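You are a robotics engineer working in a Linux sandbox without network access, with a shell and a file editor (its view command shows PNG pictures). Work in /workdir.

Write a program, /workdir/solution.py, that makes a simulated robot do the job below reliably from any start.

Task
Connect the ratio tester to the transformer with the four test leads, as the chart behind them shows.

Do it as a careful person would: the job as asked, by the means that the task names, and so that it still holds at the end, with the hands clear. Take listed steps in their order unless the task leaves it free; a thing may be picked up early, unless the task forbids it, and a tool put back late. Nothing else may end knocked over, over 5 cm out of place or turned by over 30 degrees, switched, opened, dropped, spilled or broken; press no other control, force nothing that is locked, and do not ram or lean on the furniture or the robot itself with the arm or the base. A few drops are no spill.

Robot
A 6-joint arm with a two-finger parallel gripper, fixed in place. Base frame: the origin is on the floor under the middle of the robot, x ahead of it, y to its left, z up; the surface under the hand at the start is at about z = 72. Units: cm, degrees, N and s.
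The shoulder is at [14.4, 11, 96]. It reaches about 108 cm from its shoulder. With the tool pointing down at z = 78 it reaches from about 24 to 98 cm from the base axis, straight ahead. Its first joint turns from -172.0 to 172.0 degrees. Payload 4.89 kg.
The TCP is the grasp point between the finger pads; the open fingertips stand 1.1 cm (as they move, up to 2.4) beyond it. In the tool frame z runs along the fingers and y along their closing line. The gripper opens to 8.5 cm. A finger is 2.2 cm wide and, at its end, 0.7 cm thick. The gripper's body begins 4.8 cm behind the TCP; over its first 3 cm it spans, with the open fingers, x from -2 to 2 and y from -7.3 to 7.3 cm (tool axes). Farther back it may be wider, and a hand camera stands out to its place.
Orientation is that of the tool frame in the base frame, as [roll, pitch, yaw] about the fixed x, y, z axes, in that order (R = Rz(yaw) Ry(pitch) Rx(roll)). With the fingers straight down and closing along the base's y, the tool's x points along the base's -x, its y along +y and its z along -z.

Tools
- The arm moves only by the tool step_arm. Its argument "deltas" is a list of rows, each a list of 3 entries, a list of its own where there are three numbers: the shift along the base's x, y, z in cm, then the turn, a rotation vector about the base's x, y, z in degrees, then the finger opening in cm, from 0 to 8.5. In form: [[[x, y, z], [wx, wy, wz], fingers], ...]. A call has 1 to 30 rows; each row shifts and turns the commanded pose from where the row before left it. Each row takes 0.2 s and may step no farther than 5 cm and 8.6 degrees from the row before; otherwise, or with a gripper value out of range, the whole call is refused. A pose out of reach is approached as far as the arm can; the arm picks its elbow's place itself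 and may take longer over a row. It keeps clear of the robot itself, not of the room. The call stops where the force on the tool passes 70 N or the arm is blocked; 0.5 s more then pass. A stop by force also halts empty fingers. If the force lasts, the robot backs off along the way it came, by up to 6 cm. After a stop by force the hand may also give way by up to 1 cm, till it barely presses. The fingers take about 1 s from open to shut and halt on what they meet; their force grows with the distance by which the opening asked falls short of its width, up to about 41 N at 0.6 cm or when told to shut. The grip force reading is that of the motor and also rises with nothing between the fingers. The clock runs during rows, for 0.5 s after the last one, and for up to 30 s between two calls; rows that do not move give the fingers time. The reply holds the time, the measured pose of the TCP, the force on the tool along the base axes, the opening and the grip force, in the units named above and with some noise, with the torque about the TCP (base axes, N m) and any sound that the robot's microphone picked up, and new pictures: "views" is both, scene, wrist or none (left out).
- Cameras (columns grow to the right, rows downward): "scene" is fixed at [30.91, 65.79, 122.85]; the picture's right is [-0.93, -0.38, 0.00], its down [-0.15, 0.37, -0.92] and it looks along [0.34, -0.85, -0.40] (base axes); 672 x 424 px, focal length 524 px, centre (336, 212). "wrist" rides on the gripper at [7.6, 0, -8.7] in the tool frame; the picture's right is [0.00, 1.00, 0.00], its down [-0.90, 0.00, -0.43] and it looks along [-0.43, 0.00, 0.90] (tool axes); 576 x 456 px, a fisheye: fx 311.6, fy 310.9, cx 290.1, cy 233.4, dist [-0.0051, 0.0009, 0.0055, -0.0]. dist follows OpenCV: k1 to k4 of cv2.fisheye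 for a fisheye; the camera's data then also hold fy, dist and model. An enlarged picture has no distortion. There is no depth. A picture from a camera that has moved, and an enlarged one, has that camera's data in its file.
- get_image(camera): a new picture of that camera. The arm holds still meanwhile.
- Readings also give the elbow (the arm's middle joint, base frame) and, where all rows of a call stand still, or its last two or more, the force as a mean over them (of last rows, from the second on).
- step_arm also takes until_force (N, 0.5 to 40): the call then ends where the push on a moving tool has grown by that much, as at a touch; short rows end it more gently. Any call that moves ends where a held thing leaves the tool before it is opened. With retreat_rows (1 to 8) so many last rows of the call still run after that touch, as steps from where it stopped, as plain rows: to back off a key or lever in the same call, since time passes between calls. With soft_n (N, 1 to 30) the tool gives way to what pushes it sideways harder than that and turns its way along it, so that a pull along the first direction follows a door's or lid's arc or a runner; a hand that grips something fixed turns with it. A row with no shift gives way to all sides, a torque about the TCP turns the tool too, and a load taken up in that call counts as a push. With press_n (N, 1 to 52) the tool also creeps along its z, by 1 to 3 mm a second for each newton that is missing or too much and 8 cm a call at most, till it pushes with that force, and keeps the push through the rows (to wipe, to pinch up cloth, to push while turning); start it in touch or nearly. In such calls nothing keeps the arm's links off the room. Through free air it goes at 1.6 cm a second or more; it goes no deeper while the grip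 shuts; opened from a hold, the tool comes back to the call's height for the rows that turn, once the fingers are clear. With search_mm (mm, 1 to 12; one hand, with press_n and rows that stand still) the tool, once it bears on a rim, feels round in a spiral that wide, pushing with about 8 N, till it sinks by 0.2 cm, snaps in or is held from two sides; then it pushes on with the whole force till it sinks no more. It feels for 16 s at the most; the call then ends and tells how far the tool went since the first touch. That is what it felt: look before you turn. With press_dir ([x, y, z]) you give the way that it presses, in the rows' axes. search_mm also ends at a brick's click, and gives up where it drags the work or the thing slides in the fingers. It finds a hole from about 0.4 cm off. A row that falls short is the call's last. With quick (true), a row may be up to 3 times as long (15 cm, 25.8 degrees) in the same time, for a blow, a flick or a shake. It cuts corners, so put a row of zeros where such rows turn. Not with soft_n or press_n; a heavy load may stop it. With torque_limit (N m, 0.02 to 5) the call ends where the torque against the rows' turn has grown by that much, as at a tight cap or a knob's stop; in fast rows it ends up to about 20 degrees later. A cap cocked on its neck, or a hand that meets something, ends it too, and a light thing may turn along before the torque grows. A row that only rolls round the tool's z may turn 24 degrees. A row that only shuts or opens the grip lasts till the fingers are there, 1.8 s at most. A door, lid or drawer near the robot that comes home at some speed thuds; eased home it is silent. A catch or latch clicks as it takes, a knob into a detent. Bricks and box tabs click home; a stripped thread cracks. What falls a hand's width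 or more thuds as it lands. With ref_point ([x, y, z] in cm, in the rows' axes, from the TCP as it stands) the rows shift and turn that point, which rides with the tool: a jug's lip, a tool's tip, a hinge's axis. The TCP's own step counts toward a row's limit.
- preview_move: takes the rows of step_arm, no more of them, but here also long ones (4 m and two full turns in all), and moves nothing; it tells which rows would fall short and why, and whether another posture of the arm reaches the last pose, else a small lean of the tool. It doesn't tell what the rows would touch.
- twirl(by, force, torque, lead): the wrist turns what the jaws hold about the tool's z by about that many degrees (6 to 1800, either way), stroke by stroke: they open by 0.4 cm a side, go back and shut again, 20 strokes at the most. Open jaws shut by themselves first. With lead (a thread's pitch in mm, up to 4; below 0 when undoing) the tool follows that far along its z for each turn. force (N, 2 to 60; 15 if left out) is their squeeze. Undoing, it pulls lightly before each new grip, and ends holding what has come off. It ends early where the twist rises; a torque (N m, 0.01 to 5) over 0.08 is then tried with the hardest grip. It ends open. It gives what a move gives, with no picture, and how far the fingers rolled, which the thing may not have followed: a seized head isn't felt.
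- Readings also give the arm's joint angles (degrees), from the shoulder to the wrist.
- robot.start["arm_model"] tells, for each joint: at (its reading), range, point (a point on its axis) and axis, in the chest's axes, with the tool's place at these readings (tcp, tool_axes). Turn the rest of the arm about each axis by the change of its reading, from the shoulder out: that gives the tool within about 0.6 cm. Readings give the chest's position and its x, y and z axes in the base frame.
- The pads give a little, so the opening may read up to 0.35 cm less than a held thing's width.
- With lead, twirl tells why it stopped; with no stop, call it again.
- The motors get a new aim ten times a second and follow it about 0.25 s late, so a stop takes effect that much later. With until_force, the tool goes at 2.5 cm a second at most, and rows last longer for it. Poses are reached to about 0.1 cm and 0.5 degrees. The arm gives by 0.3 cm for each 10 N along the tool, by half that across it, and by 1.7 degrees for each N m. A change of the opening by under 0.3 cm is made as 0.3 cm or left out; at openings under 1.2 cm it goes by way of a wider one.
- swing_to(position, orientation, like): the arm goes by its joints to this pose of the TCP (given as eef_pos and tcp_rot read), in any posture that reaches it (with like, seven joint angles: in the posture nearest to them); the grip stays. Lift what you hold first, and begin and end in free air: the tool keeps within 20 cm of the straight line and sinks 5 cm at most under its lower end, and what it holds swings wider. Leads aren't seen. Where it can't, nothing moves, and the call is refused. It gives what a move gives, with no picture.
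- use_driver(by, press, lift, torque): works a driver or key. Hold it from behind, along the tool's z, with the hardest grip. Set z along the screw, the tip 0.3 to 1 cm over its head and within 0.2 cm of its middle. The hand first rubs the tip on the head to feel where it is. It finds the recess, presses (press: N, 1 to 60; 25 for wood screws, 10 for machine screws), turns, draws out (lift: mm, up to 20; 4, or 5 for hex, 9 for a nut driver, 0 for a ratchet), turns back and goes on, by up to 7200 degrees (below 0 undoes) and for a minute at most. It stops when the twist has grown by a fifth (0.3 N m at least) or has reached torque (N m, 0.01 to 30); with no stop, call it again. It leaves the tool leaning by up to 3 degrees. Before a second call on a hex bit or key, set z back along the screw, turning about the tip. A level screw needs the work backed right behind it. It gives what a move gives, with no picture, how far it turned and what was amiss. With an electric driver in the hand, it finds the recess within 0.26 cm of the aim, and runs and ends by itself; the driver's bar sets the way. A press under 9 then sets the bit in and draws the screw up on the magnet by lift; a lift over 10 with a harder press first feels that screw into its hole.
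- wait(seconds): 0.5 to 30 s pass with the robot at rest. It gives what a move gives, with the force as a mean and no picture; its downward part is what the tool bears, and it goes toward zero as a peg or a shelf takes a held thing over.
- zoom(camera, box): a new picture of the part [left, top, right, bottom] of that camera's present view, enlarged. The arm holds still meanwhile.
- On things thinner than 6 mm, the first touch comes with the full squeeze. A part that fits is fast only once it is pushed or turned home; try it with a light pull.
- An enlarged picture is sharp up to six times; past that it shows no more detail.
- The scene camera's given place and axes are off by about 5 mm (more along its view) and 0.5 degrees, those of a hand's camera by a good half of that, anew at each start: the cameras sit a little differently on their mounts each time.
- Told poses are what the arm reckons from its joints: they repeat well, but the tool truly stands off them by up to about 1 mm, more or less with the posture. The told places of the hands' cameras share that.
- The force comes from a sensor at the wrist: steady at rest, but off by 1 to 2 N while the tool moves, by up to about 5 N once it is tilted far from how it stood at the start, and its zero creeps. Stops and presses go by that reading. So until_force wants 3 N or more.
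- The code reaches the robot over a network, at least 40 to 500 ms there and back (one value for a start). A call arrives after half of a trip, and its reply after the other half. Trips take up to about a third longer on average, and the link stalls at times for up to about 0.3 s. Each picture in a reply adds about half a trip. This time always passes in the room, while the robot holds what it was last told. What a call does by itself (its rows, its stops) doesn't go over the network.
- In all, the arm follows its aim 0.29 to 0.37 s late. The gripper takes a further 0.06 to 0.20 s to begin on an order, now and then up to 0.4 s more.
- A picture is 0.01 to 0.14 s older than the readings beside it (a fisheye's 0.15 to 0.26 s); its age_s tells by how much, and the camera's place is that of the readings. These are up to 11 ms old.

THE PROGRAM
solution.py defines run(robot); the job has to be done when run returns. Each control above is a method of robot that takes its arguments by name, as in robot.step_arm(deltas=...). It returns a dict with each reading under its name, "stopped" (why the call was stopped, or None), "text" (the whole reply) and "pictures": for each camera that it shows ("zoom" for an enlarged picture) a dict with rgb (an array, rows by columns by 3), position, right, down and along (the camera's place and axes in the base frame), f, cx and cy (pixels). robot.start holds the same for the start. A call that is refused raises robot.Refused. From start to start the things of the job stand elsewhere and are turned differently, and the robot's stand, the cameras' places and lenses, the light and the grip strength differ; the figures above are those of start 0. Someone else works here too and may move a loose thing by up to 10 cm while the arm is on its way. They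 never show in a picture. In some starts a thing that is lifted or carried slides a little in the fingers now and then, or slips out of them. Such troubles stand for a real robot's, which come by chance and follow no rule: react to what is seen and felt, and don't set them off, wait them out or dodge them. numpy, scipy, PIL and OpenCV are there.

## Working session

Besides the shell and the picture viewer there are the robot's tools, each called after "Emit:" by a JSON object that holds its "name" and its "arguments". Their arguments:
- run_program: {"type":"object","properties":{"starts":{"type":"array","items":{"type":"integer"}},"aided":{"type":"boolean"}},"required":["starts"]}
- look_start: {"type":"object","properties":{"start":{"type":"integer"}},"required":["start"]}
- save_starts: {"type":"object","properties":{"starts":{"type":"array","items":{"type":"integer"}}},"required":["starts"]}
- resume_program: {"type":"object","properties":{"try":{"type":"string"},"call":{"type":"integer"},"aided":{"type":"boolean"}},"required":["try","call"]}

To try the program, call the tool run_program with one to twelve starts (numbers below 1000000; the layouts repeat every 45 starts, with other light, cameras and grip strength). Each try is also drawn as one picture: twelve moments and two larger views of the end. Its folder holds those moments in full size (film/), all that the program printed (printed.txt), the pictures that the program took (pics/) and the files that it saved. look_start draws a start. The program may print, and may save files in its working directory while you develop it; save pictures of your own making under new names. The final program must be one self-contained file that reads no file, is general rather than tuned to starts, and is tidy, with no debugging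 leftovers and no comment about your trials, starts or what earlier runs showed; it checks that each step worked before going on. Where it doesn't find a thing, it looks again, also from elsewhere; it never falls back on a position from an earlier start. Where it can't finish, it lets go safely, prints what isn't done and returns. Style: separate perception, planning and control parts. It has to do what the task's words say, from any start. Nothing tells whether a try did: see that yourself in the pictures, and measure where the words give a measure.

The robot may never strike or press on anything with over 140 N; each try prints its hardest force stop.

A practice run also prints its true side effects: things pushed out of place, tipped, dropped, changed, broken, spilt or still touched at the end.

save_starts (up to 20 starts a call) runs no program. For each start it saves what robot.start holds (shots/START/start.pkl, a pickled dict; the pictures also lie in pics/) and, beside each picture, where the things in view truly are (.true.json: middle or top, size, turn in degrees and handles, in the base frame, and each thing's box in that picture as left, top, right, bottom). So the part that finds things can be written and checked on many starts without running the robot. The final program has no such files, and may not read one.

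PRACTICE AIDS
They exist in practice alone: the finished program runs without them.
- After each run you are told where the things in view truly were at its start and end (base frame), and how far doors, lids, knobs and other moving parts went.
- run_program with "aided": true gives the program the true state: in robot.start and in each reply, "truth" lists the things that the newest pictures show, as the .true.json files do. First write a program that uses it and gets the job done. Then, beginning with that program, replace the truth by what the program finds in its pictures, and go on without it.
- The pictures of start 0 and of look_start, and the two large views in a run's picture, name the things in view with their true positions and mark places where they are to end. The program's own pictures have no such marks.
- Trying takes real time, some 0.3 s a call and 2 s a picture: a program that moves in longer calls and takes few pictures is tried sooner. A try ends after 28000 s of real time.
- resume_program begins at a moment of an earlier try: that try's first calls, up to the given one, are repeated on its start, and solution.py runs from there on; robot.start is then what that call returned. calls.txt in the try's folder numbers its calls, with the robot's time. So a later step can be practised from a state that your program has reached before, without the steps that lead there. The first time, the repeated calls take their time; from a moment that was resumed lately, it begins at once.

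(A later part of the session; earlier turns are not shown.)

```bash
cd /workdir && cat src/b_sockets.py && cat dev/t_cal3.py && cat dev/build.sh
```

```text
# ======================================================================
# Perception: camera and instruments
# ======================================================================

@dataclass
class Panel:
    """An instrument's front. Its frame lies amid its sockets, x pointing into it."""
    name: str
    frame: Pose
    sockets: dict

    @property
    def box(self):
        depth, width, height = INSTRUMENT_SIZE[self.name]
        return Box(self.frame, (0.0, -width / 2, -SOCKET_HEIGHT), (depth, width / 2, height - SOCKET_HEIGHT))


def colour_gains(view):
    """Channel gains that make the bench, the main pale surface in view, neutral."""
    pixels = view.rgb[: view.rgb.shape[0] * 3 // 5].reshape(-1, 3)
    high, low = pixels.max(1), pixels.min(1)
    pale = pixels[(low > 0.6 * high) & (low > 70) & (high < 245)]
    if len(pale) < 500:
        return np.ones(3)
    tone = np.median(pale, axis=0)
    return tone.mean() / tone


def hues(rgb):
    """How red, yellow and blue the colours are, and their brightness."""
    red, green, blue = np.moveaxis(rgb, -1, 0)
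    value = rgb.max(-1) + 15
    return {"red": (red - np.maximum(green, blue)) / value,
            "yellow": (np.minimum(red, green) - blue) / value,
            "blue": (blue - np.maximum(red, green)) / value}, value


def match_disc(view, guess, axes, reach, extent=1.15):
    """The socket nearest to guess in the panel plane through it: (point, match quality).

    Only the part of the disc within extent of the hole is compared.
    """
    step = 0.03 if view.fisheye is None else 0.06

    def grid(half):
        line = np.arange(-round(half / step), round(half / step) + 1) * step
        return np.meshgrid(line, line)

    across, up = grid(extent + reach)
    pixels = view.project(guess + across[..., None] * axes[:, 1] + up[..., None] * axes[:, 2])
    if not view.shows(pixels).all():
        return guess, 0.0
    patch = sample(view.rgb, pixels) @ np.float32([0.4, 0.6, 0.0])
    radius = np.hypot(*grid(extent))
    model = np.interp(radius, [0.2, 0.28, DISC_RADIUS - 0.04, DISC_RADIUS + 0.04], [0.0, 1.0, 1.0, 0.25])
    blur = 0.8 * np.linalg.norm(guess - view.eye) / view.focal[0] / step
    model = cv2.GaussianBlur(model.astype(np.float32), (0, 0), max(blur, 0.5))
    quality = cv2.matchTemplate(patch, model, cv2.TM_CCOEFF_NORMED, mask=np.float32(radius <= extent))
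    quality = np.where(np.abs(quality) <= 1.0, quality, 0.0)
    row, column = np.unravel_index(quality.argmax(), quality.shape)
    if min(row, column) == 0 or max(row, column) == len(quality) - 1:
        return guess, 0.0

    def peak(index, before, at, after):
        return (index + 0.5 * (after - before) / (2 * at - before - after + 1e-9)
                - len(quality) // 2) * step

    offset = (peak(column, *quality[row, column - 1:column + 2]) * axes[:, 1]
              + peak(row, *quality[row - 1:row + 2, column]) * axes[:, 2])
    return guess + offset, float(quality[row, column])


def find_discs(view):
    """Sockets in a picture as (instrument, point), taking their height as known."""
    yellow = view.rgb @ np.float32([0.3, 0.7, -1.0])
    spots = cv2.GaussianBlur(yellow, (0, 0), 3.0) - cv2.GaussianBlur(yellow, (0, 0), 10.0)
    rows, columns = np.nonzero((spots == cv2.dilate(spots, np.ones((9, 9)))) & (spots > 8))
    angles = np.linspace(0, 2 * np.pi, 24, endpoint=False)
    circle = np.c_[np.zeros(24), np.cos(angles), np.sin(angles)]
    discs = []
    for pixel in np.c_[columns, rows]:
        if view.rays(pixel)[2] > -0.15 or view.rays(pixel)[0] < 0.2:
            continue
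        guess = view.on_plane(pixel, UP * (BENCH_Z + SOCKET_HEIGHT), UP)
        point, quality = match_disc(view, guess, np.eye(3), 0.7)
        if quality < 0.7:
            continue
        disc, around = sample(view.rgb, view.project([point + 0.55 * circle, point + 1.4 * circle]))
        red, green, blue = np.median(disc, axis=0)
        if min(red, green) < 1.25 * blue or green < 0.7 * red:
            continue
        red, green, blue = around.T
        if np.mean(blue > 1.1 * red) > 0.6:
            name = "tester"
        elif np.mean((red > 1.25 * blue) & (red > 1.25 * green)) > 0.6:
            name = "transformer"
        else:
            continue
        point = view.on_plane(view.project(point), UP * (BENCH_Z + SOCKET_HEIGHT), UP)
        if all(np.linalg.norm(point - other) > 1.5 for _, other in discs):
            discs.append((name, point))
    return discs


def rough_sockets(views):
    """For each instrument, the sockets seen in any of the pictures, from left to right."""
    groups = {name: [] for name in TERMINALS}
    for view in views:
        for name, point in find_discs(view):
            group = next((g for g in groups[name] if np.linalg.norm(g[0] - point) < 2.2), None)
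            if group is None:
                groups[name].append([point])
            else:
                group.append(point)
    return {name: sorted((np.mean(g, axis=0) for g in found), key=lambda p: -p[1])
            for name, found in groups.items()}


def finger_offset(views):
    """How far to its right the camera seems to see the middle between the open fingers, found by their symmetry."""
    step = 0.02
    across, along = np.meshgrid(np.arange(-350, 351) * step, np.arange(-2.0, 1.0, 0.1))
    spots = np.stack([np.full_like(across, FINGER_HALF_WIDTH), across, along], -1)
    fingers = np.median([sample(np.log(view.rgb.max(-1) + 20), view.project(view.hand.place(spots)))
                         for view in views], axis=0)
    edges = cv2.Sobel(cv2.GaussianBlur(fingers, (0, 0), 2.0), -1, 1, 0)
    matches = cv2.matchTemplate(edges, -edges[:, ::-1][:, 80:-80], cv2.TM_CCORR)[0]
    return (matches.argmax() - 80) * step / 2


def triangulate_sockets(views, rough):
    """Solves for the sockets' places and the hand camera's mount together.

    Returns the mount's correction and, for each instrument, the sockets that several views agree on.
    """
    guesses = [(name, point) for name, points in rough.items() for point in points]
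    sightings = []
    for view, (index, (_, guess)) in itertools.product(views, enumerate(guesses)):
        if np.linalg.norm(guess - view.eye) < 36:
            point, quality = match_disc(view, guess, np.eye(3), 0.9)
            if quality > 0.8:
                sightings.append((index, view.eye, view.axes, unit(point - view.eye) @ view.axes.T))
    if len(sightings) < 20:
        return np.zeros(6), {name: [] for name in rough}
    which, eyes, axes, rays = (np.array(column) for column in zip(*sightings))
    start = np.array([point for _, point in guesses])
    between_fingers = views[0].axes @ (views[0].hand.place((FINGER_HALF_WIDTH, 0.0, -0.5)) - views[0].eye)
    offset = finger_offset(views)

    def misses(x):
        seen = np.einsum("nij,nj->ni", axes, x[6:].reshape(-1, 3)[which] - eyes) - x[:3]
        seen = Rotation.from_rotvec(x[3:6]).apply(seen)
        return seen - rays * np.linalg.norm(seen, axis=1, keepdims=True)

    def residuals(x):
        drift = Rotation.from_rotvec(x[3:6]).apply(between_fingers - x[:3]) - between_fingers
        return np.r_[misses(x).ravel(), np.full(NF, drift[0] - offset), PW * x[:3], RW * x[3:6],
                     1e-3 * (x[6:] - start.ravel())]

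    solution = least_squares(residuals, np.r_[np.zeros(6), start.ravel()], loss="cauchy", f_scale=0.05).x
    agreeing = np.bincount(which, np.linalg.norm(misses(solution), axis=1) < 0.08, len(guesses))
    sockets = {name: [] for name in rough}
    for (name, _), point, count in zip(guesses, solution[6:].reshape(-1, 3), agreeing):
        if (count >= 3 and abs(point[2] - BENCH_Z - SOCKET_HEIGHT) < 0.8
                and all(np.linalg.norm(point - other) > 1.5 for other in sockets[name])):
            sockets[name].append(point)
    return solution[:6], sockets


def make_panel(name, points):
    """The instrument's panel, or None unless the points are its full, straight row of sockets."""
    if len(points) != len(TERMINALS[name]):
        return None
    points = np.array(sorted(points, key=lambda p: -p[1]))
    slope = np.polyfit(points[:, 1], points[:, 0], 1)[0]
    frame = Pose(points.mean(0), turn(-np.degrees(np.arctan(slope))))
    if np.abs(frame.local(points)[:, [0, 2]]).max() > 0.3:
        return None
    return Panel(name, frame, {label: Pose(point, frame.axes) for label, point in zip(TERMINALS[name], points)})

import os; os.environ['OMP_NUM_THREADS']='1'; os.environ['OPENBLAS_NUM_THREADS']='1'
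from devlib import *
import devlib
from multiprocessing import Pool
cv2.setNumThreads(1)
np.set_printoptions(precision=2,suppress=True,linewidth=200)
OFF=[0,-5,-10,-15,-28,-32.3,-36.6,-42.4,-46.7,-51.0]
D={}
for d in sorted(glob.glob('runs/01[6-9]_*')+glob.glob('runs/02*_*')):
    if 'held fit' in open(d+'/notes.txt').read(): D[int(d.split('start')[1])]=d
def load(d):
    run=load_run(d); t=open(d+'/notes.txt').read(); n0=int(re.match(r'\[(\d+)',t).group(1))
    W=[(pic(r),pose_of(run[j-1][4])) for j,(i,n,k,r,l) in enumerate(run) if n=='get_image' and i<=n0]
    ys=[float(x) for x in re.findall(r'held fit [\d.]+ \[ *\S+ +(\S+)',t)]
    return W,np.median(ys)
def f(d):
    W,y=load(d); g=colour_gains(View(W[0][0])); W=W[1:]
    V=lambda m:[View(p,m,g,h) for p,h in W]
    out=[]
    R0=rough_sockets(V(np.zeros(6)))
    for NF,PW,RW in CASES:
        devlib.NF,devlib.PW,devlib.RW=NF,PW,RW
        m,S=triangulate_sockets(V(np.zeros(6)),R0); c,S=triangulate_sockets(V(m),rough_sockets(V(m))); m=m+c
        if sum(map(len,S.values()))!=10: out.append(np.full(5,np.nan)); continue
        S=np.array(sorted(S['tester']+S['transformer'],key=lambda p:-p[1]))
        T=np.c_[np.full(10,round((S[0,0]-3.5)/5)*5+3.5),round((S[0,1]-1)/5)*5+1+np.array(OFF),np.full(10,77.5)]
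        out.append(np.r_[(S-T).mean(0),finger_offset(V(m)),y])
    return out
CASES=eval(sys.argv[1])
ds=list(D.values())
A=np.array(Pool(os.cpu_count()).map(f,ds)); print(len(ds),os.cpu_count())
for i,c in enumerate(CASES):
    a=A[:,i]; print(c,'fails',np.isnan(a[:,0]).sum(),'mean',np.nanmean(a[:,:4],0),'std',np.nanstd(a[:,:4],0),'max',np.nanmax(abs(a[:,:4]),0))
if CASES[0]==(0,0.02,1):
    a=A[:,0]; e=a[:,3]-a[:,4]; print('finger offset - held y: mean %.3f std %.3f max %.3f'%(np.nanmean(e),np.nanstd(e),np.nanmax(abs(e))),np.polyfit(a[:,3],a[:,4],1))
#!/bin/sh
cd /workdir
if [ "$1" = final ]; then cat src/[a-f]_*.py | grep -v '  # dev$' > solution.py; else cat src/[a-f]_*.py src/z_dev.py > solution.py; fi
python -c "import ast;ast.parse(open('solution.py').read())" && wc -l solution.py
```

```bash
cd /workdir && cat src/a_head.py src/z_dev.py; wc -l src/*.py
```

```text
"""Connect the ratio tester to the transformer with the four test leads.

The hand camera finds the sockets, reads the chart and finds the plugs. Each plug is
grasped, measured in the hand, pushed into its socket till it snaps, and checked by sight.

Units are cm, degrees and N, in the robot's base frame unless said otherwise.
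The file has four parts: geometry, perception, planning and control.
"""
import functools
import itertools
from dataclasses import dataclass

import cv2
import numpy as np
from scipy.optimize import least_squares
from scipy.spatial.transform import Rotation

COLOURS = ("red", "black", "yellow", "blue")
# The terminals of each instrument, from left to right as one faces it.
TERMINALS = {
    "tester": ("H1", "H2", "X1", "X2"),
    "transformer": ("PRIMARY 0", "PRIMARY 115", "PRIMARY 230",
                    "SECONDARY 0", "SECONDARY 12", "SECONDARY 24"),
}

# Depth, width and height of each instrument.
INSTRUMENT_SIZE = {"tester": (18.0, 24.0, 13.7), "transformer": (18.0, 28.2, 10.5)}

BENCH_Z = 72.0
SOCKET_HEIGHT = 5.5          # over the bench; a first guess, triangulated afterwards
DISC_RADIUS = 0.83           # the brass-coloured disc round a socket

# A plug's frame: origin in the middle of its body, x toward the pin, z up.
PLUG_HALF_LENGTH = 1.5
PLUG_HALF_WIDTH = 0.65
SLEEVE_END = -2.5
PIN_TIP = 2.9
PIN_LENGTH = 1.4
CABLE_RADIUS = 0.2

FINGER_REACH = 2.35          # fingertips beyond the TCP when nearly shut
FINGER_HALF_WIDTH = 1.1
CAMERA_IN_HAND = np.array([7.7, 0.0, -8.7])
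CAMERA_LEAN = 25.4           # between the camera's axis and the fingers

UP = np.array([0.0, 0.0, 1.0])


# ======================================================================
# Geometry
# ======================================================================

def unit(v):
    v = np.asarray(v, float)
    return v / (np.linalg.norm(v, axis=-1, keepdims=True) + 1e-12)


def turn(yaw=0.0, pitch=0.0, roll=0.0):
    return Rotation.from_euler("xyz", [roll, pitch, yaw], degrees=True).as_matrix()


def wrap(angle):
    return (angle + 180.0) % 360.0 - 180.0


def hand_axes(yaw, tilt):
    """Fingers pointing down and leaning by tilt toward yaw; the camera trails behind."""
    return turn(yaw, -tilt) @ np.diag([-1.0, 1.0, -1.0])


@dataclass
class Pose:
    """A frame: its origin and its axes as the columns of a matrix."""
    origin: np.ndarray
    axes: np.ndarray

    def place(self, points):
        return np.asarray(points, float) @ self.axes.T + self.origin

    def local(self, points):
        return (np.asarray(points, float) - self.origin) @ self.axes

    def __matmul__(self, other):
        return Pose(self.place(other.origin), self.axes @ other.axes)

    def inverse(self):
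        return Pose(-self.origin @ self.axes, self.axes.T)

    def shifted(self, by):
        return Pose(self.origin + by, self.axes)

    @property
    def yaw(self):
        return float(np.degrees(np.arctan2(self.axes[1, 0], self.axes[0, 0])))


@dataclass
class Box:
    """A solid block between the corners low and high of a frame."""
    frame: Pose
    low: tuple
    high: tuple

    def distance(self, points):
        q = self.frame.local(points)
        return np.linalg.norm(np.maximum(np.maximum(self.low - q, q - self.high), 0.0), axis=-1)

    def hides(self, points, eye):
        start = self.frame.local(eye)
        way = self.frame.local(points) - start + 1e-9
        first, second = (self.low - start) / way, (self.high - start) / way
        enters, leaves = np.minimum(first, second).max(-1), np.maximum(first, second).min(-1)
        return (enters < leaves) & (enters < 1.0) & (leaves > 0.0)


class View:
    """A picture with its camera model.

    mount is how the camera sits off its told pose (a shift and a rotation vector
    in its own axes), gains take out its colour cast; hand and opening are the
    TCP's pose and the fingers' opening at the time.
    """

    def __init__(self, picture, mount=(0.0,) * 6, gains=(1.0,) * 3, hand=None, opening=8.5):
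        self.picture, self.hand, self.opening = picture, hand, opening
        self.rgb = (np.asarray(picture["rgb"])[..., :3] * np.asarray(gains)).astype(np.float32)
        u, _, vt = np.linalg.svd([picture["right"], picture["down"], picture["along"]])
        self.axes = Rotation.from_rotvec(mount[3:]).as_matrix() @ u @ vt
        self.eye = np.asarray(picture["position"], float) + np.asarray(mount[:3]) @ u @ vt
        self.focal = np.array([picture["f"], picture.get("fy", picture["f"])])
        self.centre = np.array([picture["cx"], picture["cy"]]) - 0.5
        self.fisheye = picture["dist"] if picture.get("model") == "fisheye" else None

    def _stretch(self, angle):
        return 1.0 + sum(k * angle ** (2 * i + 2) for i, k in enumerate(self.fisheye))

    def project(self, points):
        q = (np.asarray(points, float) - self.eye) @ self.axes.T
        if self.fisheye is None:
            flat = q[..., :2] / np.maximum(q[..., 2:], 1e-3)
        else:
            radius = np.linalg.norm(q[..., :2], axis=-1, keepdims=True) + 1e-9
            angle = np.minimum(np.arctan2(radius, q[..., 2:]), 1.5)
            flat = q[..., :2] / radius * angle * self._stretch(angle)
        return flat * self.focal + self.centre

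    def rays(self, pixels):
        flat = (np.asarray(pixels, float) - self.centre) / self.focal
        if self.fisheye is None:
            q = np.concatenate([flat, np.ones_like(flat[..., :1])], -1)
        else:
            bent = np.linalg.norm(flat, axis=-1, keepdims=True) + 1e-9
            angle = bent
            for _ in range(5):
                angle = bent / self._stretch(angle)
            q = np.concatenate([flat / bent * np.sin(angle), np.cos(angle)], -1)
        return unit(q) @ self.axes

    def scale(self, point):
        """Pixels for each cm at a point."""
        return self.focal[0] / np.linalg.norm(point - self.eye)

    def on_plane(self, pixels, point, normal):
        rays = self.rays(pixels)
        return self.eye + rays * ((point - self.eye) @ normal / (rays @ normal))[..., None]

    def shows(self, pixels, margin=2):
        height, width = self.rgb.shape[:2]
        inside = ((pixels >= margin) & (pixels <= (width - 1 - margin, height - 1 - margin))).all(-1)
        if self.fisheye is not None:
            inside &= np.linalg.norm((pixels - self.centre) / self.focal, axis=-1) < 1.0
        return inside


def sample(image, pixels):
    """Bilinear samples of an image at an array (rows, columns, 2) of pixels."""
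    pixels = np.asarray(pixels, np.float32)
    return cv2.remap(image, pixels[..., 0], pixels[..., 1], cv2.INTER_LINEAR,
                     borderMode=cv2.BORDER_REPLICATE)


# ---- dev recorder ----
import pickle as _pk
class _Rec:
    def __init__(s,r): s._r=r; s.start=r.start; s.Refused=r.Refused; s.log=[]; s.truth=r.start.get('truth'); s.notes=[]
    def __getattr__(s,n):
        f=getattr(s._r,n)
        def g(**k):
            r=f(**k); q={a:b for a,b in r.items() if a not in('pictures',)}
            q['pictures']={c:{a:b for a,b in p.items() if a!='rgb'} for c,p in (r.get('pictures') or {}).items()}
            if r.get('pictures') and 'truth' in r: s.truth=r['truth']
            s.log.append((n,k,q)); return r
        return g
_REC=None
def dbg(*a):
    if _REC is None: return
    _REC.notes.append(f'[{len(_REC.log)}] '+' '.join(str(np.round(x,2)) if isinstance(x,(np.ndarray,float,np.floating)) else str(x) for x in a))
_run=run
def run(robot):
    global _REC
    _REC=_Rec(robot)
    try: _run(_REC)
    finally:
        print('events:',', '.join(f'{k} {n}' for k in ('STEP','-> park','gone','FAILED','NO PULL','  PULL','COVERED','SKIM','UNHOOK','CARRY','UNFIT','SEARCH','NOT SEATED','RESEAT','DRAWN OUT') if (n:=sum(k in l for l in _REC.notes))))
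        _pk.dump(_REC.log,open('log.pkl','wb')); open('notes.txt','w').write('\n'.join(_REC.notes)+'\n')
def terr(colour,pose):
    c=[t for t in (_REC and _REC.truth or []) if t['name']==colour+' plug']
    if not c: return '-'
    t=min(c,key=lambda t:np.linalg.norm(np.array(t['centre'])-pose.origin))
    return np.r_[pose.axes.T@(pose.place([.2,0,0])-t['centre']),wrap(2*(pose.yaw-t['yaw']-90))/2]
  180 src/a_head.py
  181 src/b_sockets.py
   76 src/b_text.py
  278 src/c_plugs.py
  227 src/d_plan.py
   86 src/e_arm.py
  420 src/f_job.py
   30 src/z_dev.py
 1478 total
```

```bash
cd /workdir && cat src/f_job.py src/e_arm.py
```

```text
# ======================================================================
# Control: the job
# ======================================================================

RELEASE_OPENING = 2.6
ARM_STIFFNESS = 33.0         # N for each cm that the arm gives
STAND_OFF = 1.6              # between pin and panel while both are measured
IN_THE_HOLE = 0.35           # a pin that gets this far past the panel has not met the socket's rim
MOST_GAP = 0.16              # between a seated plug and the panel
MOST_PUSH = 48.0
MOST_STEPS = 45


def survey(arm):
    """Finds both instruments' sockets and calibrates the hand camera on them; None if that fails."""
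    pictures, rough = [], {}
    for index, (x, y) in enumerate([(45, -22), (45, 0), (45, -44), (55, -22), (38, -22)]):
        arm.move(Pose(np.array([x, y, BENCH_Z + 36]), hand_axes(0, 22)), opening=8.5)
        view = arm.look()
        if index == 0:
            arm.gains = colour_gains(view)
        for name, points in rough_sockets([arm.view(view.picture)]).items():
            if len(points) > len(rough.get(name, [])):
                rough[name] = points
        if all(len(rough.get(name, [])) >= 3 for name in TERMINALS):
            break
    if len(rough) < len(TERMINALS):
        return None
    for stations in ([(-35, 32, 24), (0, 62, 26), (35, 32, 24), (0, 22, 24)],
                     [(-20, 45, 28), (0, 35, 28), (20, 45, 28)],
                     [(-25, 25, 25), (0, 50, 24), (25, 25, 25)]):
        for name, points in rough.items():
            for station in stations:
                arm.move(viewpoint(np.median(points, axis=0), *station))
                pictures.append(arm.look().picture)
        arm.mount = np.zeros(6)
        for _ in range(2):
            views = [arm.view(picture) for picture in pictures]
            correction, sockets = triangulate_sockets(views, rough_sockets(views))
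            arm.mount = arm.mount + correction
        panels = [make_panel(name, points) for name, points in sockets.items()]
        if all(panels):
            return Site(panels)
        rough = {name: sockets[name] or points for name, points in rough.items()}
    return None


def consult_chart(arm, site):
    """What the chart asks for, or None if it can't be read from anywhere."""
    board, stations = chart_stations(site)
    for station in stations:
        arm.move(station)
        chart = (read_chart(arm.look_closely(board.place([(0, -28, -18), (0, 28, 18)])), board)
                 or read_chart(arm.look(), board))
        if chart:
            return chart
    return None


class Job:
    """Connects the leads one plug at a time, looking at the bench anew before each."""

    def __init__(self, arm, site):
        self.arm, self.site = arm, site
        self.setbacks = []       # plugs that could not be picked up where they lay
        self.parkings = []       # colours of the plugs that were moved out of a cable's way
        self.snags = []          # colours of the leads that caught on something when carried

    def work(self):
        """Does the job as far as it can; returns the sockets that are left without a seated plug."""
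        site, checked = self.site, False
        for _ in range(MOST_STEPS):
            plugs = self.search()
            if plugs:
                self.advance(plugs)
                checked = False
            elif checked:
                break
            else:
                self.check_sockets()
                checked = True
        return [label for colour in COLOURS for label in site.open_sockets(colour)]

    def advance(self, plugs):
        """Takes one step: frees a plug that is out of reach, moves one out of a cable's way, or connects one."""
        site = self.site
        for plug in plugs:
            if not within_reach(site, plug.pose) and self.setbacks_of(plug) < 2:
                dbg('STEP', plug.colour, plug.pose.origin[:2] - (site.front, site.left), round(plug.pose.yaw), '-> free')  # dev
                self.setbacks.append(plug)
                self.pull_free(plug)
                return
        plug, label = next_connection(site, plugs, [other for other in plugs if self.setbacks_of(other) >= 2])
        in_the_way = [other for other in plugs_in_the_way(site, plugs, plug, label)
                      if self.parkings.count(other.colour) < 2]
        if in_the_way:
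            plug, label = in_the_way[0], None
            self.parkings.append(plug.colour)
        dbg('STEP', plug.colour, plug.pose.origin[:2] - (site.front, site.left), round(plug.pose.yaw), '->', label or 'park')  # dev
        others = [other for other in plugs if other is not plug]
        held = self.pick_up(plug)
        if held is None:
            self.setbacks.append(plug)
        elif label is None:
            self.put_down(held, parking_spot(site, plug.colour, plug.pose.origin[1], others))
        else:
            self.connect(plug, held, label, others)

    def setbacks_of(self, plug):
        return sum(other.colour == plug.colour and np.linalg.norm(other.pose.origin - plug.pose.origin) < 4.0
                   for other in self.setbacks)

    def travel(self, pose, opening=8.5):
        """Moves the empty hand to a pose, above the instruments."""
        here = self.arm.pose
        if here.origin[2] < self.site.clear_z - 0.5:
            self.arm.move(Pose(np.r_[here.origin[:2], self.site.clear_z], here.axes))
        self.arm.move(Pose(np.r_[pose.origin[:2], max(pose.origin[2], self.site.clear_z)], pose.axes), pose,
                      opening=opening)

    # ---- looking

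    def search(self):
        """The loose plugs that are still wanted."""
        site, seen = self.site, []
        wanted = {colour: len(site.open_sockets(colour)) for colour in COLOURS if site.open_sockets(colour)}

        def best(score):
            return [plug for colour, count in wanted.items()
                    for plug in [p for p in seen if p.colour == colour and p.score > score][:count]]

        for stations, enough in zip(search_stations(site), (0.82, 0.72)):
            while stations and len(best(enough)) < sum(wanted.values()):
                stations.sort(key=lambda station: abs(station.origin[1] - self.arm.pose.origin[1]))
                self.travel(stations.pop(0))
                view = self.arm.look()
                middle = Pose(np.array([view.eye[0] + 6, view.eye[1], site.plug_z]), np.eye(3))
                bench = BenchMap(view, middle, (24, 36), site.obstacles)
                seen = distinct(seen + [plug for colour in wanted for plug in find_plugs(view, bench, colour)
                                        if site.on_bench(plug.pose.origin)
                                        and self.setbacks_of(plug) < (6 if plug.score > 0.7 else 2)])
        dbg('seen', ' '.join(f'{p.colour}({p.pose.origin[0] - site.front:.0f},{p.pose.origin[1] - site.left:.0f}|{p.pose.yaw:.0f}){p.score:.2f}' for p in seen if p.score > 0.55))  # dev
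        return best(0.55)

    def inspect(self, plug):
        """The plug as seen from right above with a map of what lies round it; (None, None) if it is gone."""
        site = self.site
        x, y, _ = plug.pose.place((-4, 0, 0))
        self.travel(overhead(x, y, site.clear_z, np.clip(plug.pose.yaw, -45, 45), -8.0))
        view = self.arm.look_closely(plug.pose.place(list(itertools.product((-15, 5), (-7, 7), (0,)))))
        bench = BenchMap(view, Pose(np.array([x, y, site.plug_z]), np.eye(3)), (14, 14), site.obstacles)
        for seen in find_plugs(view, bench, plug.colour):
            if seen.score > 0.55 and np.linalg.norm(seen.pose.origin - plug.pose.origin) < 2.0:
                return seen, bench
        return None, None

    def check_sockets(self):
        """Looks at every connection, and presses home a plug that stands off its seat."""
        site = self.site
        for label, colour in sorted(((label, colour) for colour in COLOURS for label in site.chart[colour]),
                                    key=lambda pair: -site.sockets[pair[0]].origin[1]):
            socket, gap = site.sockets[label], None
            for back, aside in ((5, 0), (9, 3), (9, -3)):
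                x, y, _ = socket.place((-back, aside, 0))
                self.travel(overhead(x, y, site.clear_z))
                gap = plug_gap(self.arm.look_closely(socket.place([(-6, -3, 0), (1, 3, 0)])), colour, socket)
                if gap is not None:
                    break
            site.plugged.discard(label)
            if gap is not None and gap < MOST_GAP:
                site.plugged.add(label)
            elif gap is not None:
                self.reseat(colour, label, gap)

    # ---- handling

    def holds_plug(self):
        return abs(self.arm.width - 2 * PLUG_HALF_WIDTH) < 0.2

    def pick_up(self, sighting):
        """Grasps a plug and returns its pose in the hand, or None. After a setback it tries another way."""
        plug, bench = self.inspect(sighting)
        if plug is None:
            dbg('  gone')  # dev
            return None
        strays = stray_cables(bench, plug.colour, plug.pose, PLUG_HALF_WIDTH + 0.3)
        dbg('  inspect', plug.score, 'err', terr(plug.colour, plug.pose), 'clear', clearance(body_grasp(self.site, plug.pose), self.site.obstacles), 'cover', area_within(strays, (-1.5, 1.5), (-1, 1)), 'COVERED' if is_covered(strays) else '')  # dev
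        if not within_reach(self.site, plug.pose):
            ways = ["pull"]
        elif is_covered(strays):
            ways = ["skim", "skim", "pull", "straight"]
        else:
            ways = ["straight", "straight", "skim", "pull"]
        way = ways[self.setbacks_of(sighting) % len(ways)]
        if way == "pull":
            self.pull_free(plug)
            return None
        if way == "skim":
            self.skim(*skimming_path(self.site, plug.pose, strays))
        else:
            self.travel(body_grasp(self.site, plug.pose).shifted(6 * UP), GRASP_OPENING)
            self.arm.shift(-3.5 * UP, until_force=6)
        held = self.grasp(plug)
        if held is not None and is_hooked(strays):
            self.arm.shift(turn(plug.pose.yaw) @ (-PIN_TIP, 0.0, 0.1), until_force=6)
            dbg('  UNHOOK', self.arm.width, self.arm.force)  # dev
        return held

    def lower(self, hand):
        """Lowers the hand by short steps to a pose; returns how far short of it a touch stopped it."""
        if self.arm.move(hand, step=0.5, until_force=5):
            self.arm.shift(0.1 * UP)
        return self.arm.pose.origin[2] - hand.origin[2]

    def skim(self, start, end):
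        """Sweeps cables off a plug's top with shut fingers, and opens them over it."""
        self.travel(start.shifted(6 * UP), 0.0)
        short = self.lower(start)
        dbg('  SKIM', end.local(start.origin), short)  # dev
        self.arm.move(end.shifted(max(short, 0) * UP), step=0.5, until_force=6)
        self.arm.grip(GRASP_OPENING)

    def grasp(self, plug):
        """Takes the plug that lies under or between the open fingers."""
        arm = self.arm
        view = arm.look_closely(plug.pose.place([(-3.5, -2, -0.6), (3, 2, 0.6)]))
        pose, found = fit_plug(view, plug.colour, plug.pose, (0.5, 0.4, 0.03, 10, 1, 1))
        dbg('  pregrasp', found, plug.pose.local(pose.origin), 'err', terr(plug.colour, pose))  # dev
        if found < 0.4:
            return None
        hand = body_grasp(self.site, pose)
        arm.move(hand.shifted(np.clip(arm.pose.origin[2] - hand.origin[2], 0, 2) * UP), until_force=6)
        short = self.lower(hand)
        if short < 0.55:
            arm.grip(0.0)
            dbg('  grasp', short, arm.width, arm.reading['finger_force'])  # dev
            if self.holds_plug():
                return arm.pose.inverse() @ Pose(pose.origin, turn(pose.yaw))
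            arm.grip(RELEASE_OPENING)
        dbg('  grasp FAILED', short)  # dev
        return None

    def pull_free(self, plug):
        """Drags a plug into the open by its cable, if that can be grasped anywhere."""
        arm, site = self.arm, self.site
        x, y, _ = plug.pose.place((-10, 0, 0))
        self.travel(overhead(x, (y + plug.pose.origin[1]) / 2, site.clear_z + 2, 0.0, -8.0))
        view = arm.look_closely(plug.pose.place(list(itertools.product((-22, 3), (-9, 9), (0,)))))
        bench = BenchMap(view, Pose(np.array([x, y, site.plug_z]), np.eye(3)), (16, 16), site.obstacles)
        plugs = [seen for seen in find_plugs(view, bench, plug.colour)
                 if np.linalg.norm(seen.pose.origin - plug.pose.origin) < 2.0]
        pull = cable_grasp(site, bench, plugs[0] if plugs else plug)
        if pull is None:
            dbg('  NO PULL')  # dev
            return
        hand, end = pull
        self.travel(hand.shifted(6 * UP), 1.7)
        arm.move(hand.shifted(1.0 * UP), until_force=6)
        if arm.move(hand.shifted(-0.3 * UP), step=0.2, until_force=4):
            arm.shift(0.12 * UP)
        arm.grip(0.0)
        dbg('  PULL', hand.origin - (site.front, site.left, 0), arm.pose.origin - hand.origin, arm.width, arm.force, end.origin - hand.origin)  # dev
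        if 0.1 < arm.width < 0.6:
            arm.move(arm.pose.shifted(0.8 * UP), end, end.shifted(-1.2 * UP), until_force=7)
            dbg('   pulled', arm.pose.origin - end.origin, arm.width, arm.force)  # dev
        arm.grip(RELEASE_OPENING)

    def carry(self, end, most_pull):
        """Carries the held plug to a hand pose; False if its lead caught or it left the fingers."""
        stopped = self.arm.move(*carry_path(self.site, self.arm.pose, end), until_force=most_pull)
        if stopped: dbg('  CARRY', stopped[:90], self.arm.width, self.arm.force, self.arm.pose.origin - end.origin)  # dev
        return self.holds_plug() and np.linalg.norm(self.arm.pose.origin - end.origin) < 1.0

    def put_down(self, held, spot):
        """Lays the held plug on the bench at a spot, or as near to it as its lead allows."""
        arm = self.arm
        hand = Pose(spot.origin - hand_axes(spot.yaw, GRASP_TILT) @ held.origin, hand_axes(spot.yaw, GRASP_TILT))
        if self.holds_plug():
            self.carry(hand.shifted(2 * UP), 12)
        if self.holds_plug():
            arm.shift((hand.origin[2] - 0.1 - arm.pose.origin[2]) * UP, step=0.5, until_force=4)
        dbg('  put down', spot.origin[:2] - (self.site.front, self.site.left), arm.pose.origin - hand.origin, arm.width)  # dev
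        arm.grip(RELEASE_OPENING)

    def connect(self, plug, held, label, others):
        """Takes the held plug to its socket and seats it; lays it down again if that fails."""
        arm, site = self.arm, self.site
        socket = site.sockets[label]
        if not self.carry(pin_at(socket, held, -STAND_OFF), 7 + 5 * min(self.snags.count(plug.colour), 3)):
            if self.holds_plug():
                self.snags.append(plug.colour)
            self.put_down(held, parking_spot(site, plug.colour, plug.pose.origin[1], others))
            return
        for _ in range(4):
            view = arm.look_closely(np.vstack([(arm.pose @ held).place([(-3, -1.5, -0.7), (-3, 1.5, -0.7)]),
                                               socket.place([(0, 0, 1.4)])]))
            measured = fit_held_plug(view, plug.colour, held) if self.holds_plug() else None
            if measured is None or not can_insert(site, socket, measured):
                dbg('  UNFIT')  # dev
                break
            steady = np.linalg.norm(measured.place((PIN_TIP, 0, 0)) - held.place((PIN_TIP, 0, 0))) < 0.45
            held = measured
            hole, quality = match_disc(view, socket.origin, socket.axes, 0.45, extent=0.6)
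            dbg('    hole', quality, hole - socket.origin, steady)  # dev
            if steady and self.insert(Pose(hole, socket.axes) if quality > 0.7 else socket, held):
                gap = self.release(plug.colour, socket)
                if gap is None or gap < MOST_GAP:
                    site.plugged.add(label)
                    self.back_off(socket)
                else:
                    self.reseat(plug.colour, label, gap)
                return
            arm.move(pin_at(socket, held, -STAND_OFF), step=1.0)
        self.put_down(held, parking_spot(site, plug.colour, socket.origin[1], others))

    def insert(self, socket, held):
        """Finds the hole and pushes the plug home. If it does not snap in, it is drawn out again."""
        arm, forward = self.arm, socket.axes[:, 0]

        def tip():
            return socket.local((arm.pose @ held).place((PIN_TIP, 0, 0)))

        arm.sounds = ""
        arm.move(pin_at(socket, held, -0.5))
        arm.move(pin_at(socket, held, 0.7), step=0.2, until_force=6)
        dbg('    in', tip(), arm.force)  # dev
        if tip()[0] < IN_THE_HOLE:
            arm.stand(3, press_n=10, search_mm=5, press_dir=forward.tolist())
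            dbg('    SEARCH', tip(), arm.force)  # dev
            arm.move(pin_at(moved(socket, tip() * (0, 1, 1)), held, tip()[0]))
        if tip()[0] >= IN_THE_HOLE:
            self.push(forward, PIN_LENGTH - tip()[0])
        if arm.heard_snap:
            dbg('    seated', tip())  # dev
            return True
        dbg('    NOT SEATED', tip(), arm.sounds)  # dev
        arm.shift(-(tip()[0] + 1.0) * forward, step=0.5)
        return False

    def push(self, forward, distance):
        """Pushes the held plug on till it has snapped in and bears on its seat, then eases off."""
        arm, start, friction = self.arm, self.arm.pose.origin, 12.0
        for _ in range(14):
            snapped = arm.heard_snap
            arm.shift(0.25 * forward)
            push = -arm.force @ forward
            if not snapped:
                friction = max(friction, push)
            if (push > min(friction + 6, MOST_PUSH) or not self.holds_plug()
                    or (arm.pose.origin - start) @ forward > distance + 0.7):
                break
        dbg('    push', _ + 1, arm.force, arm.sounds)  # dev
        arm.shift(-max(push - 2, 0) / ARM_STIFFNESS * forward)

    def release(self, colour, socket):
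        """Opens the fingers round a plug in its socket; returns how far it stands off its seat, if that shows."""
        self.arm.grip(RELEASE_OPENING)
        return plug_gap(self.arm.look_closely(socket.place([(-5, -2, -0.7), (0, 2, 1.2)])), colour, socket)

    def back_off(self, socket):
        self.arm.shift(socket.axes @ (-1.0, 0.0, 3.0))

    def reseat(self, colour, label, gap):
        """Presses home a plug that stands off its seat. If it won't go home, it is drawn out and laid down."""
        arm, site = self.arm, self.site
        socket = site.sockets[label]
        plug = moved(socket, (PIN_LENGTH - PIN_TIP - gap, 0, 0))
        hand = body_grasp(site, plug).shifted((plug.origin[2] - site.plug_z) * UP)
        self.travel(hand.shifted(socket.axes @ (-1.0, 0.0, 4.0)), RELEASE_OPENING)
        arm.move(hand, until_force=6)
        arm.grip(0.0)
        arm.sounds = ""
        if self.holds_plug():
            self.push(socket.axes[:, 0], gap)
        gap = self.release(colour, socket)
        dbg('  RESEAT', gap, arm.sounds)  # dev
        if gap is not None and gap >= MOST_GAP:
            arm.move(hand, until_force=6)
            arm.grip(0.0)
            if self.holds_plug():
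                arm.shift(-(PIN_LENGTH + 2.0) * socket.axes[:, 0], step=0.3)
                dbg('  DRAWN OUT', arm.width, arm.force, arm.sounds)  # dev
                self.put_down(hand.inverse() @ plug, parking_spot(site, colour, socket.origin[1], []))
                return
            arm.grip(RELEASE_OPENING)
        else:
            site.plugged.add(label)
        self.back_off(socket)

    def withdraw(self):
        """Lays down what the hand may still hold and lifts it clear."""
        arm, site = self.arm, self.site
        if arm.opening == 0.0 and self.holds_plug():
            arm.shift((min(site.front - 9 - arm.pose.origin[0], 0), 0, 0), until_force=10)
            arm.shift((site.bench + FINGER_REACH - arm.pose.origin[2]) * UP, until_force=4)
        arm.grip(max(arm.opening, RELEASE_OPENING))
        self.travel(search_stations(site)[0][0])


def run(robot):
    arm = Arm(robot)
    site = survey(arm)
    if site is None:
        print("Not done: the sockets of the tester and the transformer were not found.")
        return
    dbg('site', site.front, site.left, site.bench, arm.mount)  # dev
    site.chart = consult_chart(arm, site)
    if site.chart is None:
        print("Not done: the chart could not be read.")
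        return
    job = Job(arm, site)
    try:
        missing = job.work()
    except robot.Refused as refusal:
        print("The robot refused a call:", refusal)
        missing = [label for colour in COLOURS for label in site.open_sockets(colour)]
    job.withdraw()
    print("Not done: no seated plug in " + ", ".join(missing) if missing else "All four leads are connected.")


# ======================================================================
# Control: the arm and its hand camera
# ======================================================================

class Arm:
    """Moves in terms of poses, and pictures as calibrated views."""

    def __init__(self, robot):
        self.robot = robot
        self.reading = robot.start
        self.opening = float(np.clip(robot.start["width"], 0.0, 8.5))
        self.mount, self.gains = np.zeros(6), np.ones(3)
        self.lens = self.view(robot.start["pictures"]["wrist"])
        self.sounds = ""

    @property
    def pose(self):
        return Pose(np.array(self.reading["eef_pos"], float), turn(*self.reading["tcp_rot"][::-1]))

    @property
    def force(self):
        return np.array(self.reading["contact_force"], float)

    @property
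    def width(self):
        return self.reading["width"]

    @property
    def heard_snap(self):
        """Whether a plug has snapped in, and not popped out again, since the sounds were cleared."""
        return self.sounds.rfind("snap") > self.sounds.rfind("pop")

    def _note(self, reply):
        if "eef_pos" in reply:
            self.reading = reply
        self.sounds += str(reply.get("heard") or "")
        return reply

    def _run(self, rows, **options):
        """Runs rows of step_arm; returns why they stopped, or None."""
        for first in range(0, len(rows), 30):
            stopped = self._note(self.robot.step_arm(deltas=rows[first:first + 30], **options))["stopped"]
            if stopped:
                return stopped
        return None

    def move(self, *poses, step=4.0, opening=None, **options):
        if opening is not None:
            self.opening = opening
        rows, here = [], self.pose
        for pose in poses:
            shift = pose.origin - here.origin
            spin = Rotation.from_matrix(pose.axes @ here.axes.T).as_rotvec(degrees=True)
            count = int(np.ceil(max(np.linalg.norm(shift) / step, np.linalg.norm(spin) / 7.0) - 1e-6))
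            rows += [[(shift / max(count, 1)).tolist(), (spin / max(count, 1)).tolist(), self.opening]] * count
            here = pose
        return self._run(rows, **options)

    def shift(self, by, **options):
        return self.move(self.pose.shifted(np.asarray(by, float)), **options)

    def stand(self, count=1, **options):
        return self._run([[[0.0] * 3, [0.0] * 3, self.opening]] * count, **options)

    def grip(self, opening):
        self.opening = opening
        self.stand()

    def view(self, picture):
        return View(picture, self.mount, self.gains, self.pose, self.width)

    def look(self):
        self._note(self.robot.wait(seconds=0.5))
        return self.view(self._note(self.robot.get_image(camera="wrist"))["pictures"]["wrist"])

    def look_closely(self, points):
        """An enlarged picture of the given points."""
        self._note(self.robot.wait(seconds=0.5))
        pixels = self.lens.project(self.lens.hand.place(self.pose.local(points)))
        height, width = self.lens.rgb.shape[:2]
        half = min(max(np.ptp(pixels, axis=0).max() / 2, 48), height / 2 - 1)
        middle = np.clip((pixels.min(0) + pixels.max(0)) / 2, half, (width - half, height - half))
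        box = [int(round(v)) for v in (*(middle - half), *(middle + half))]
        return self.view(self._note(self.robot.zoom(camera="wrist", box=box))["pictures"]["zoom"])
```

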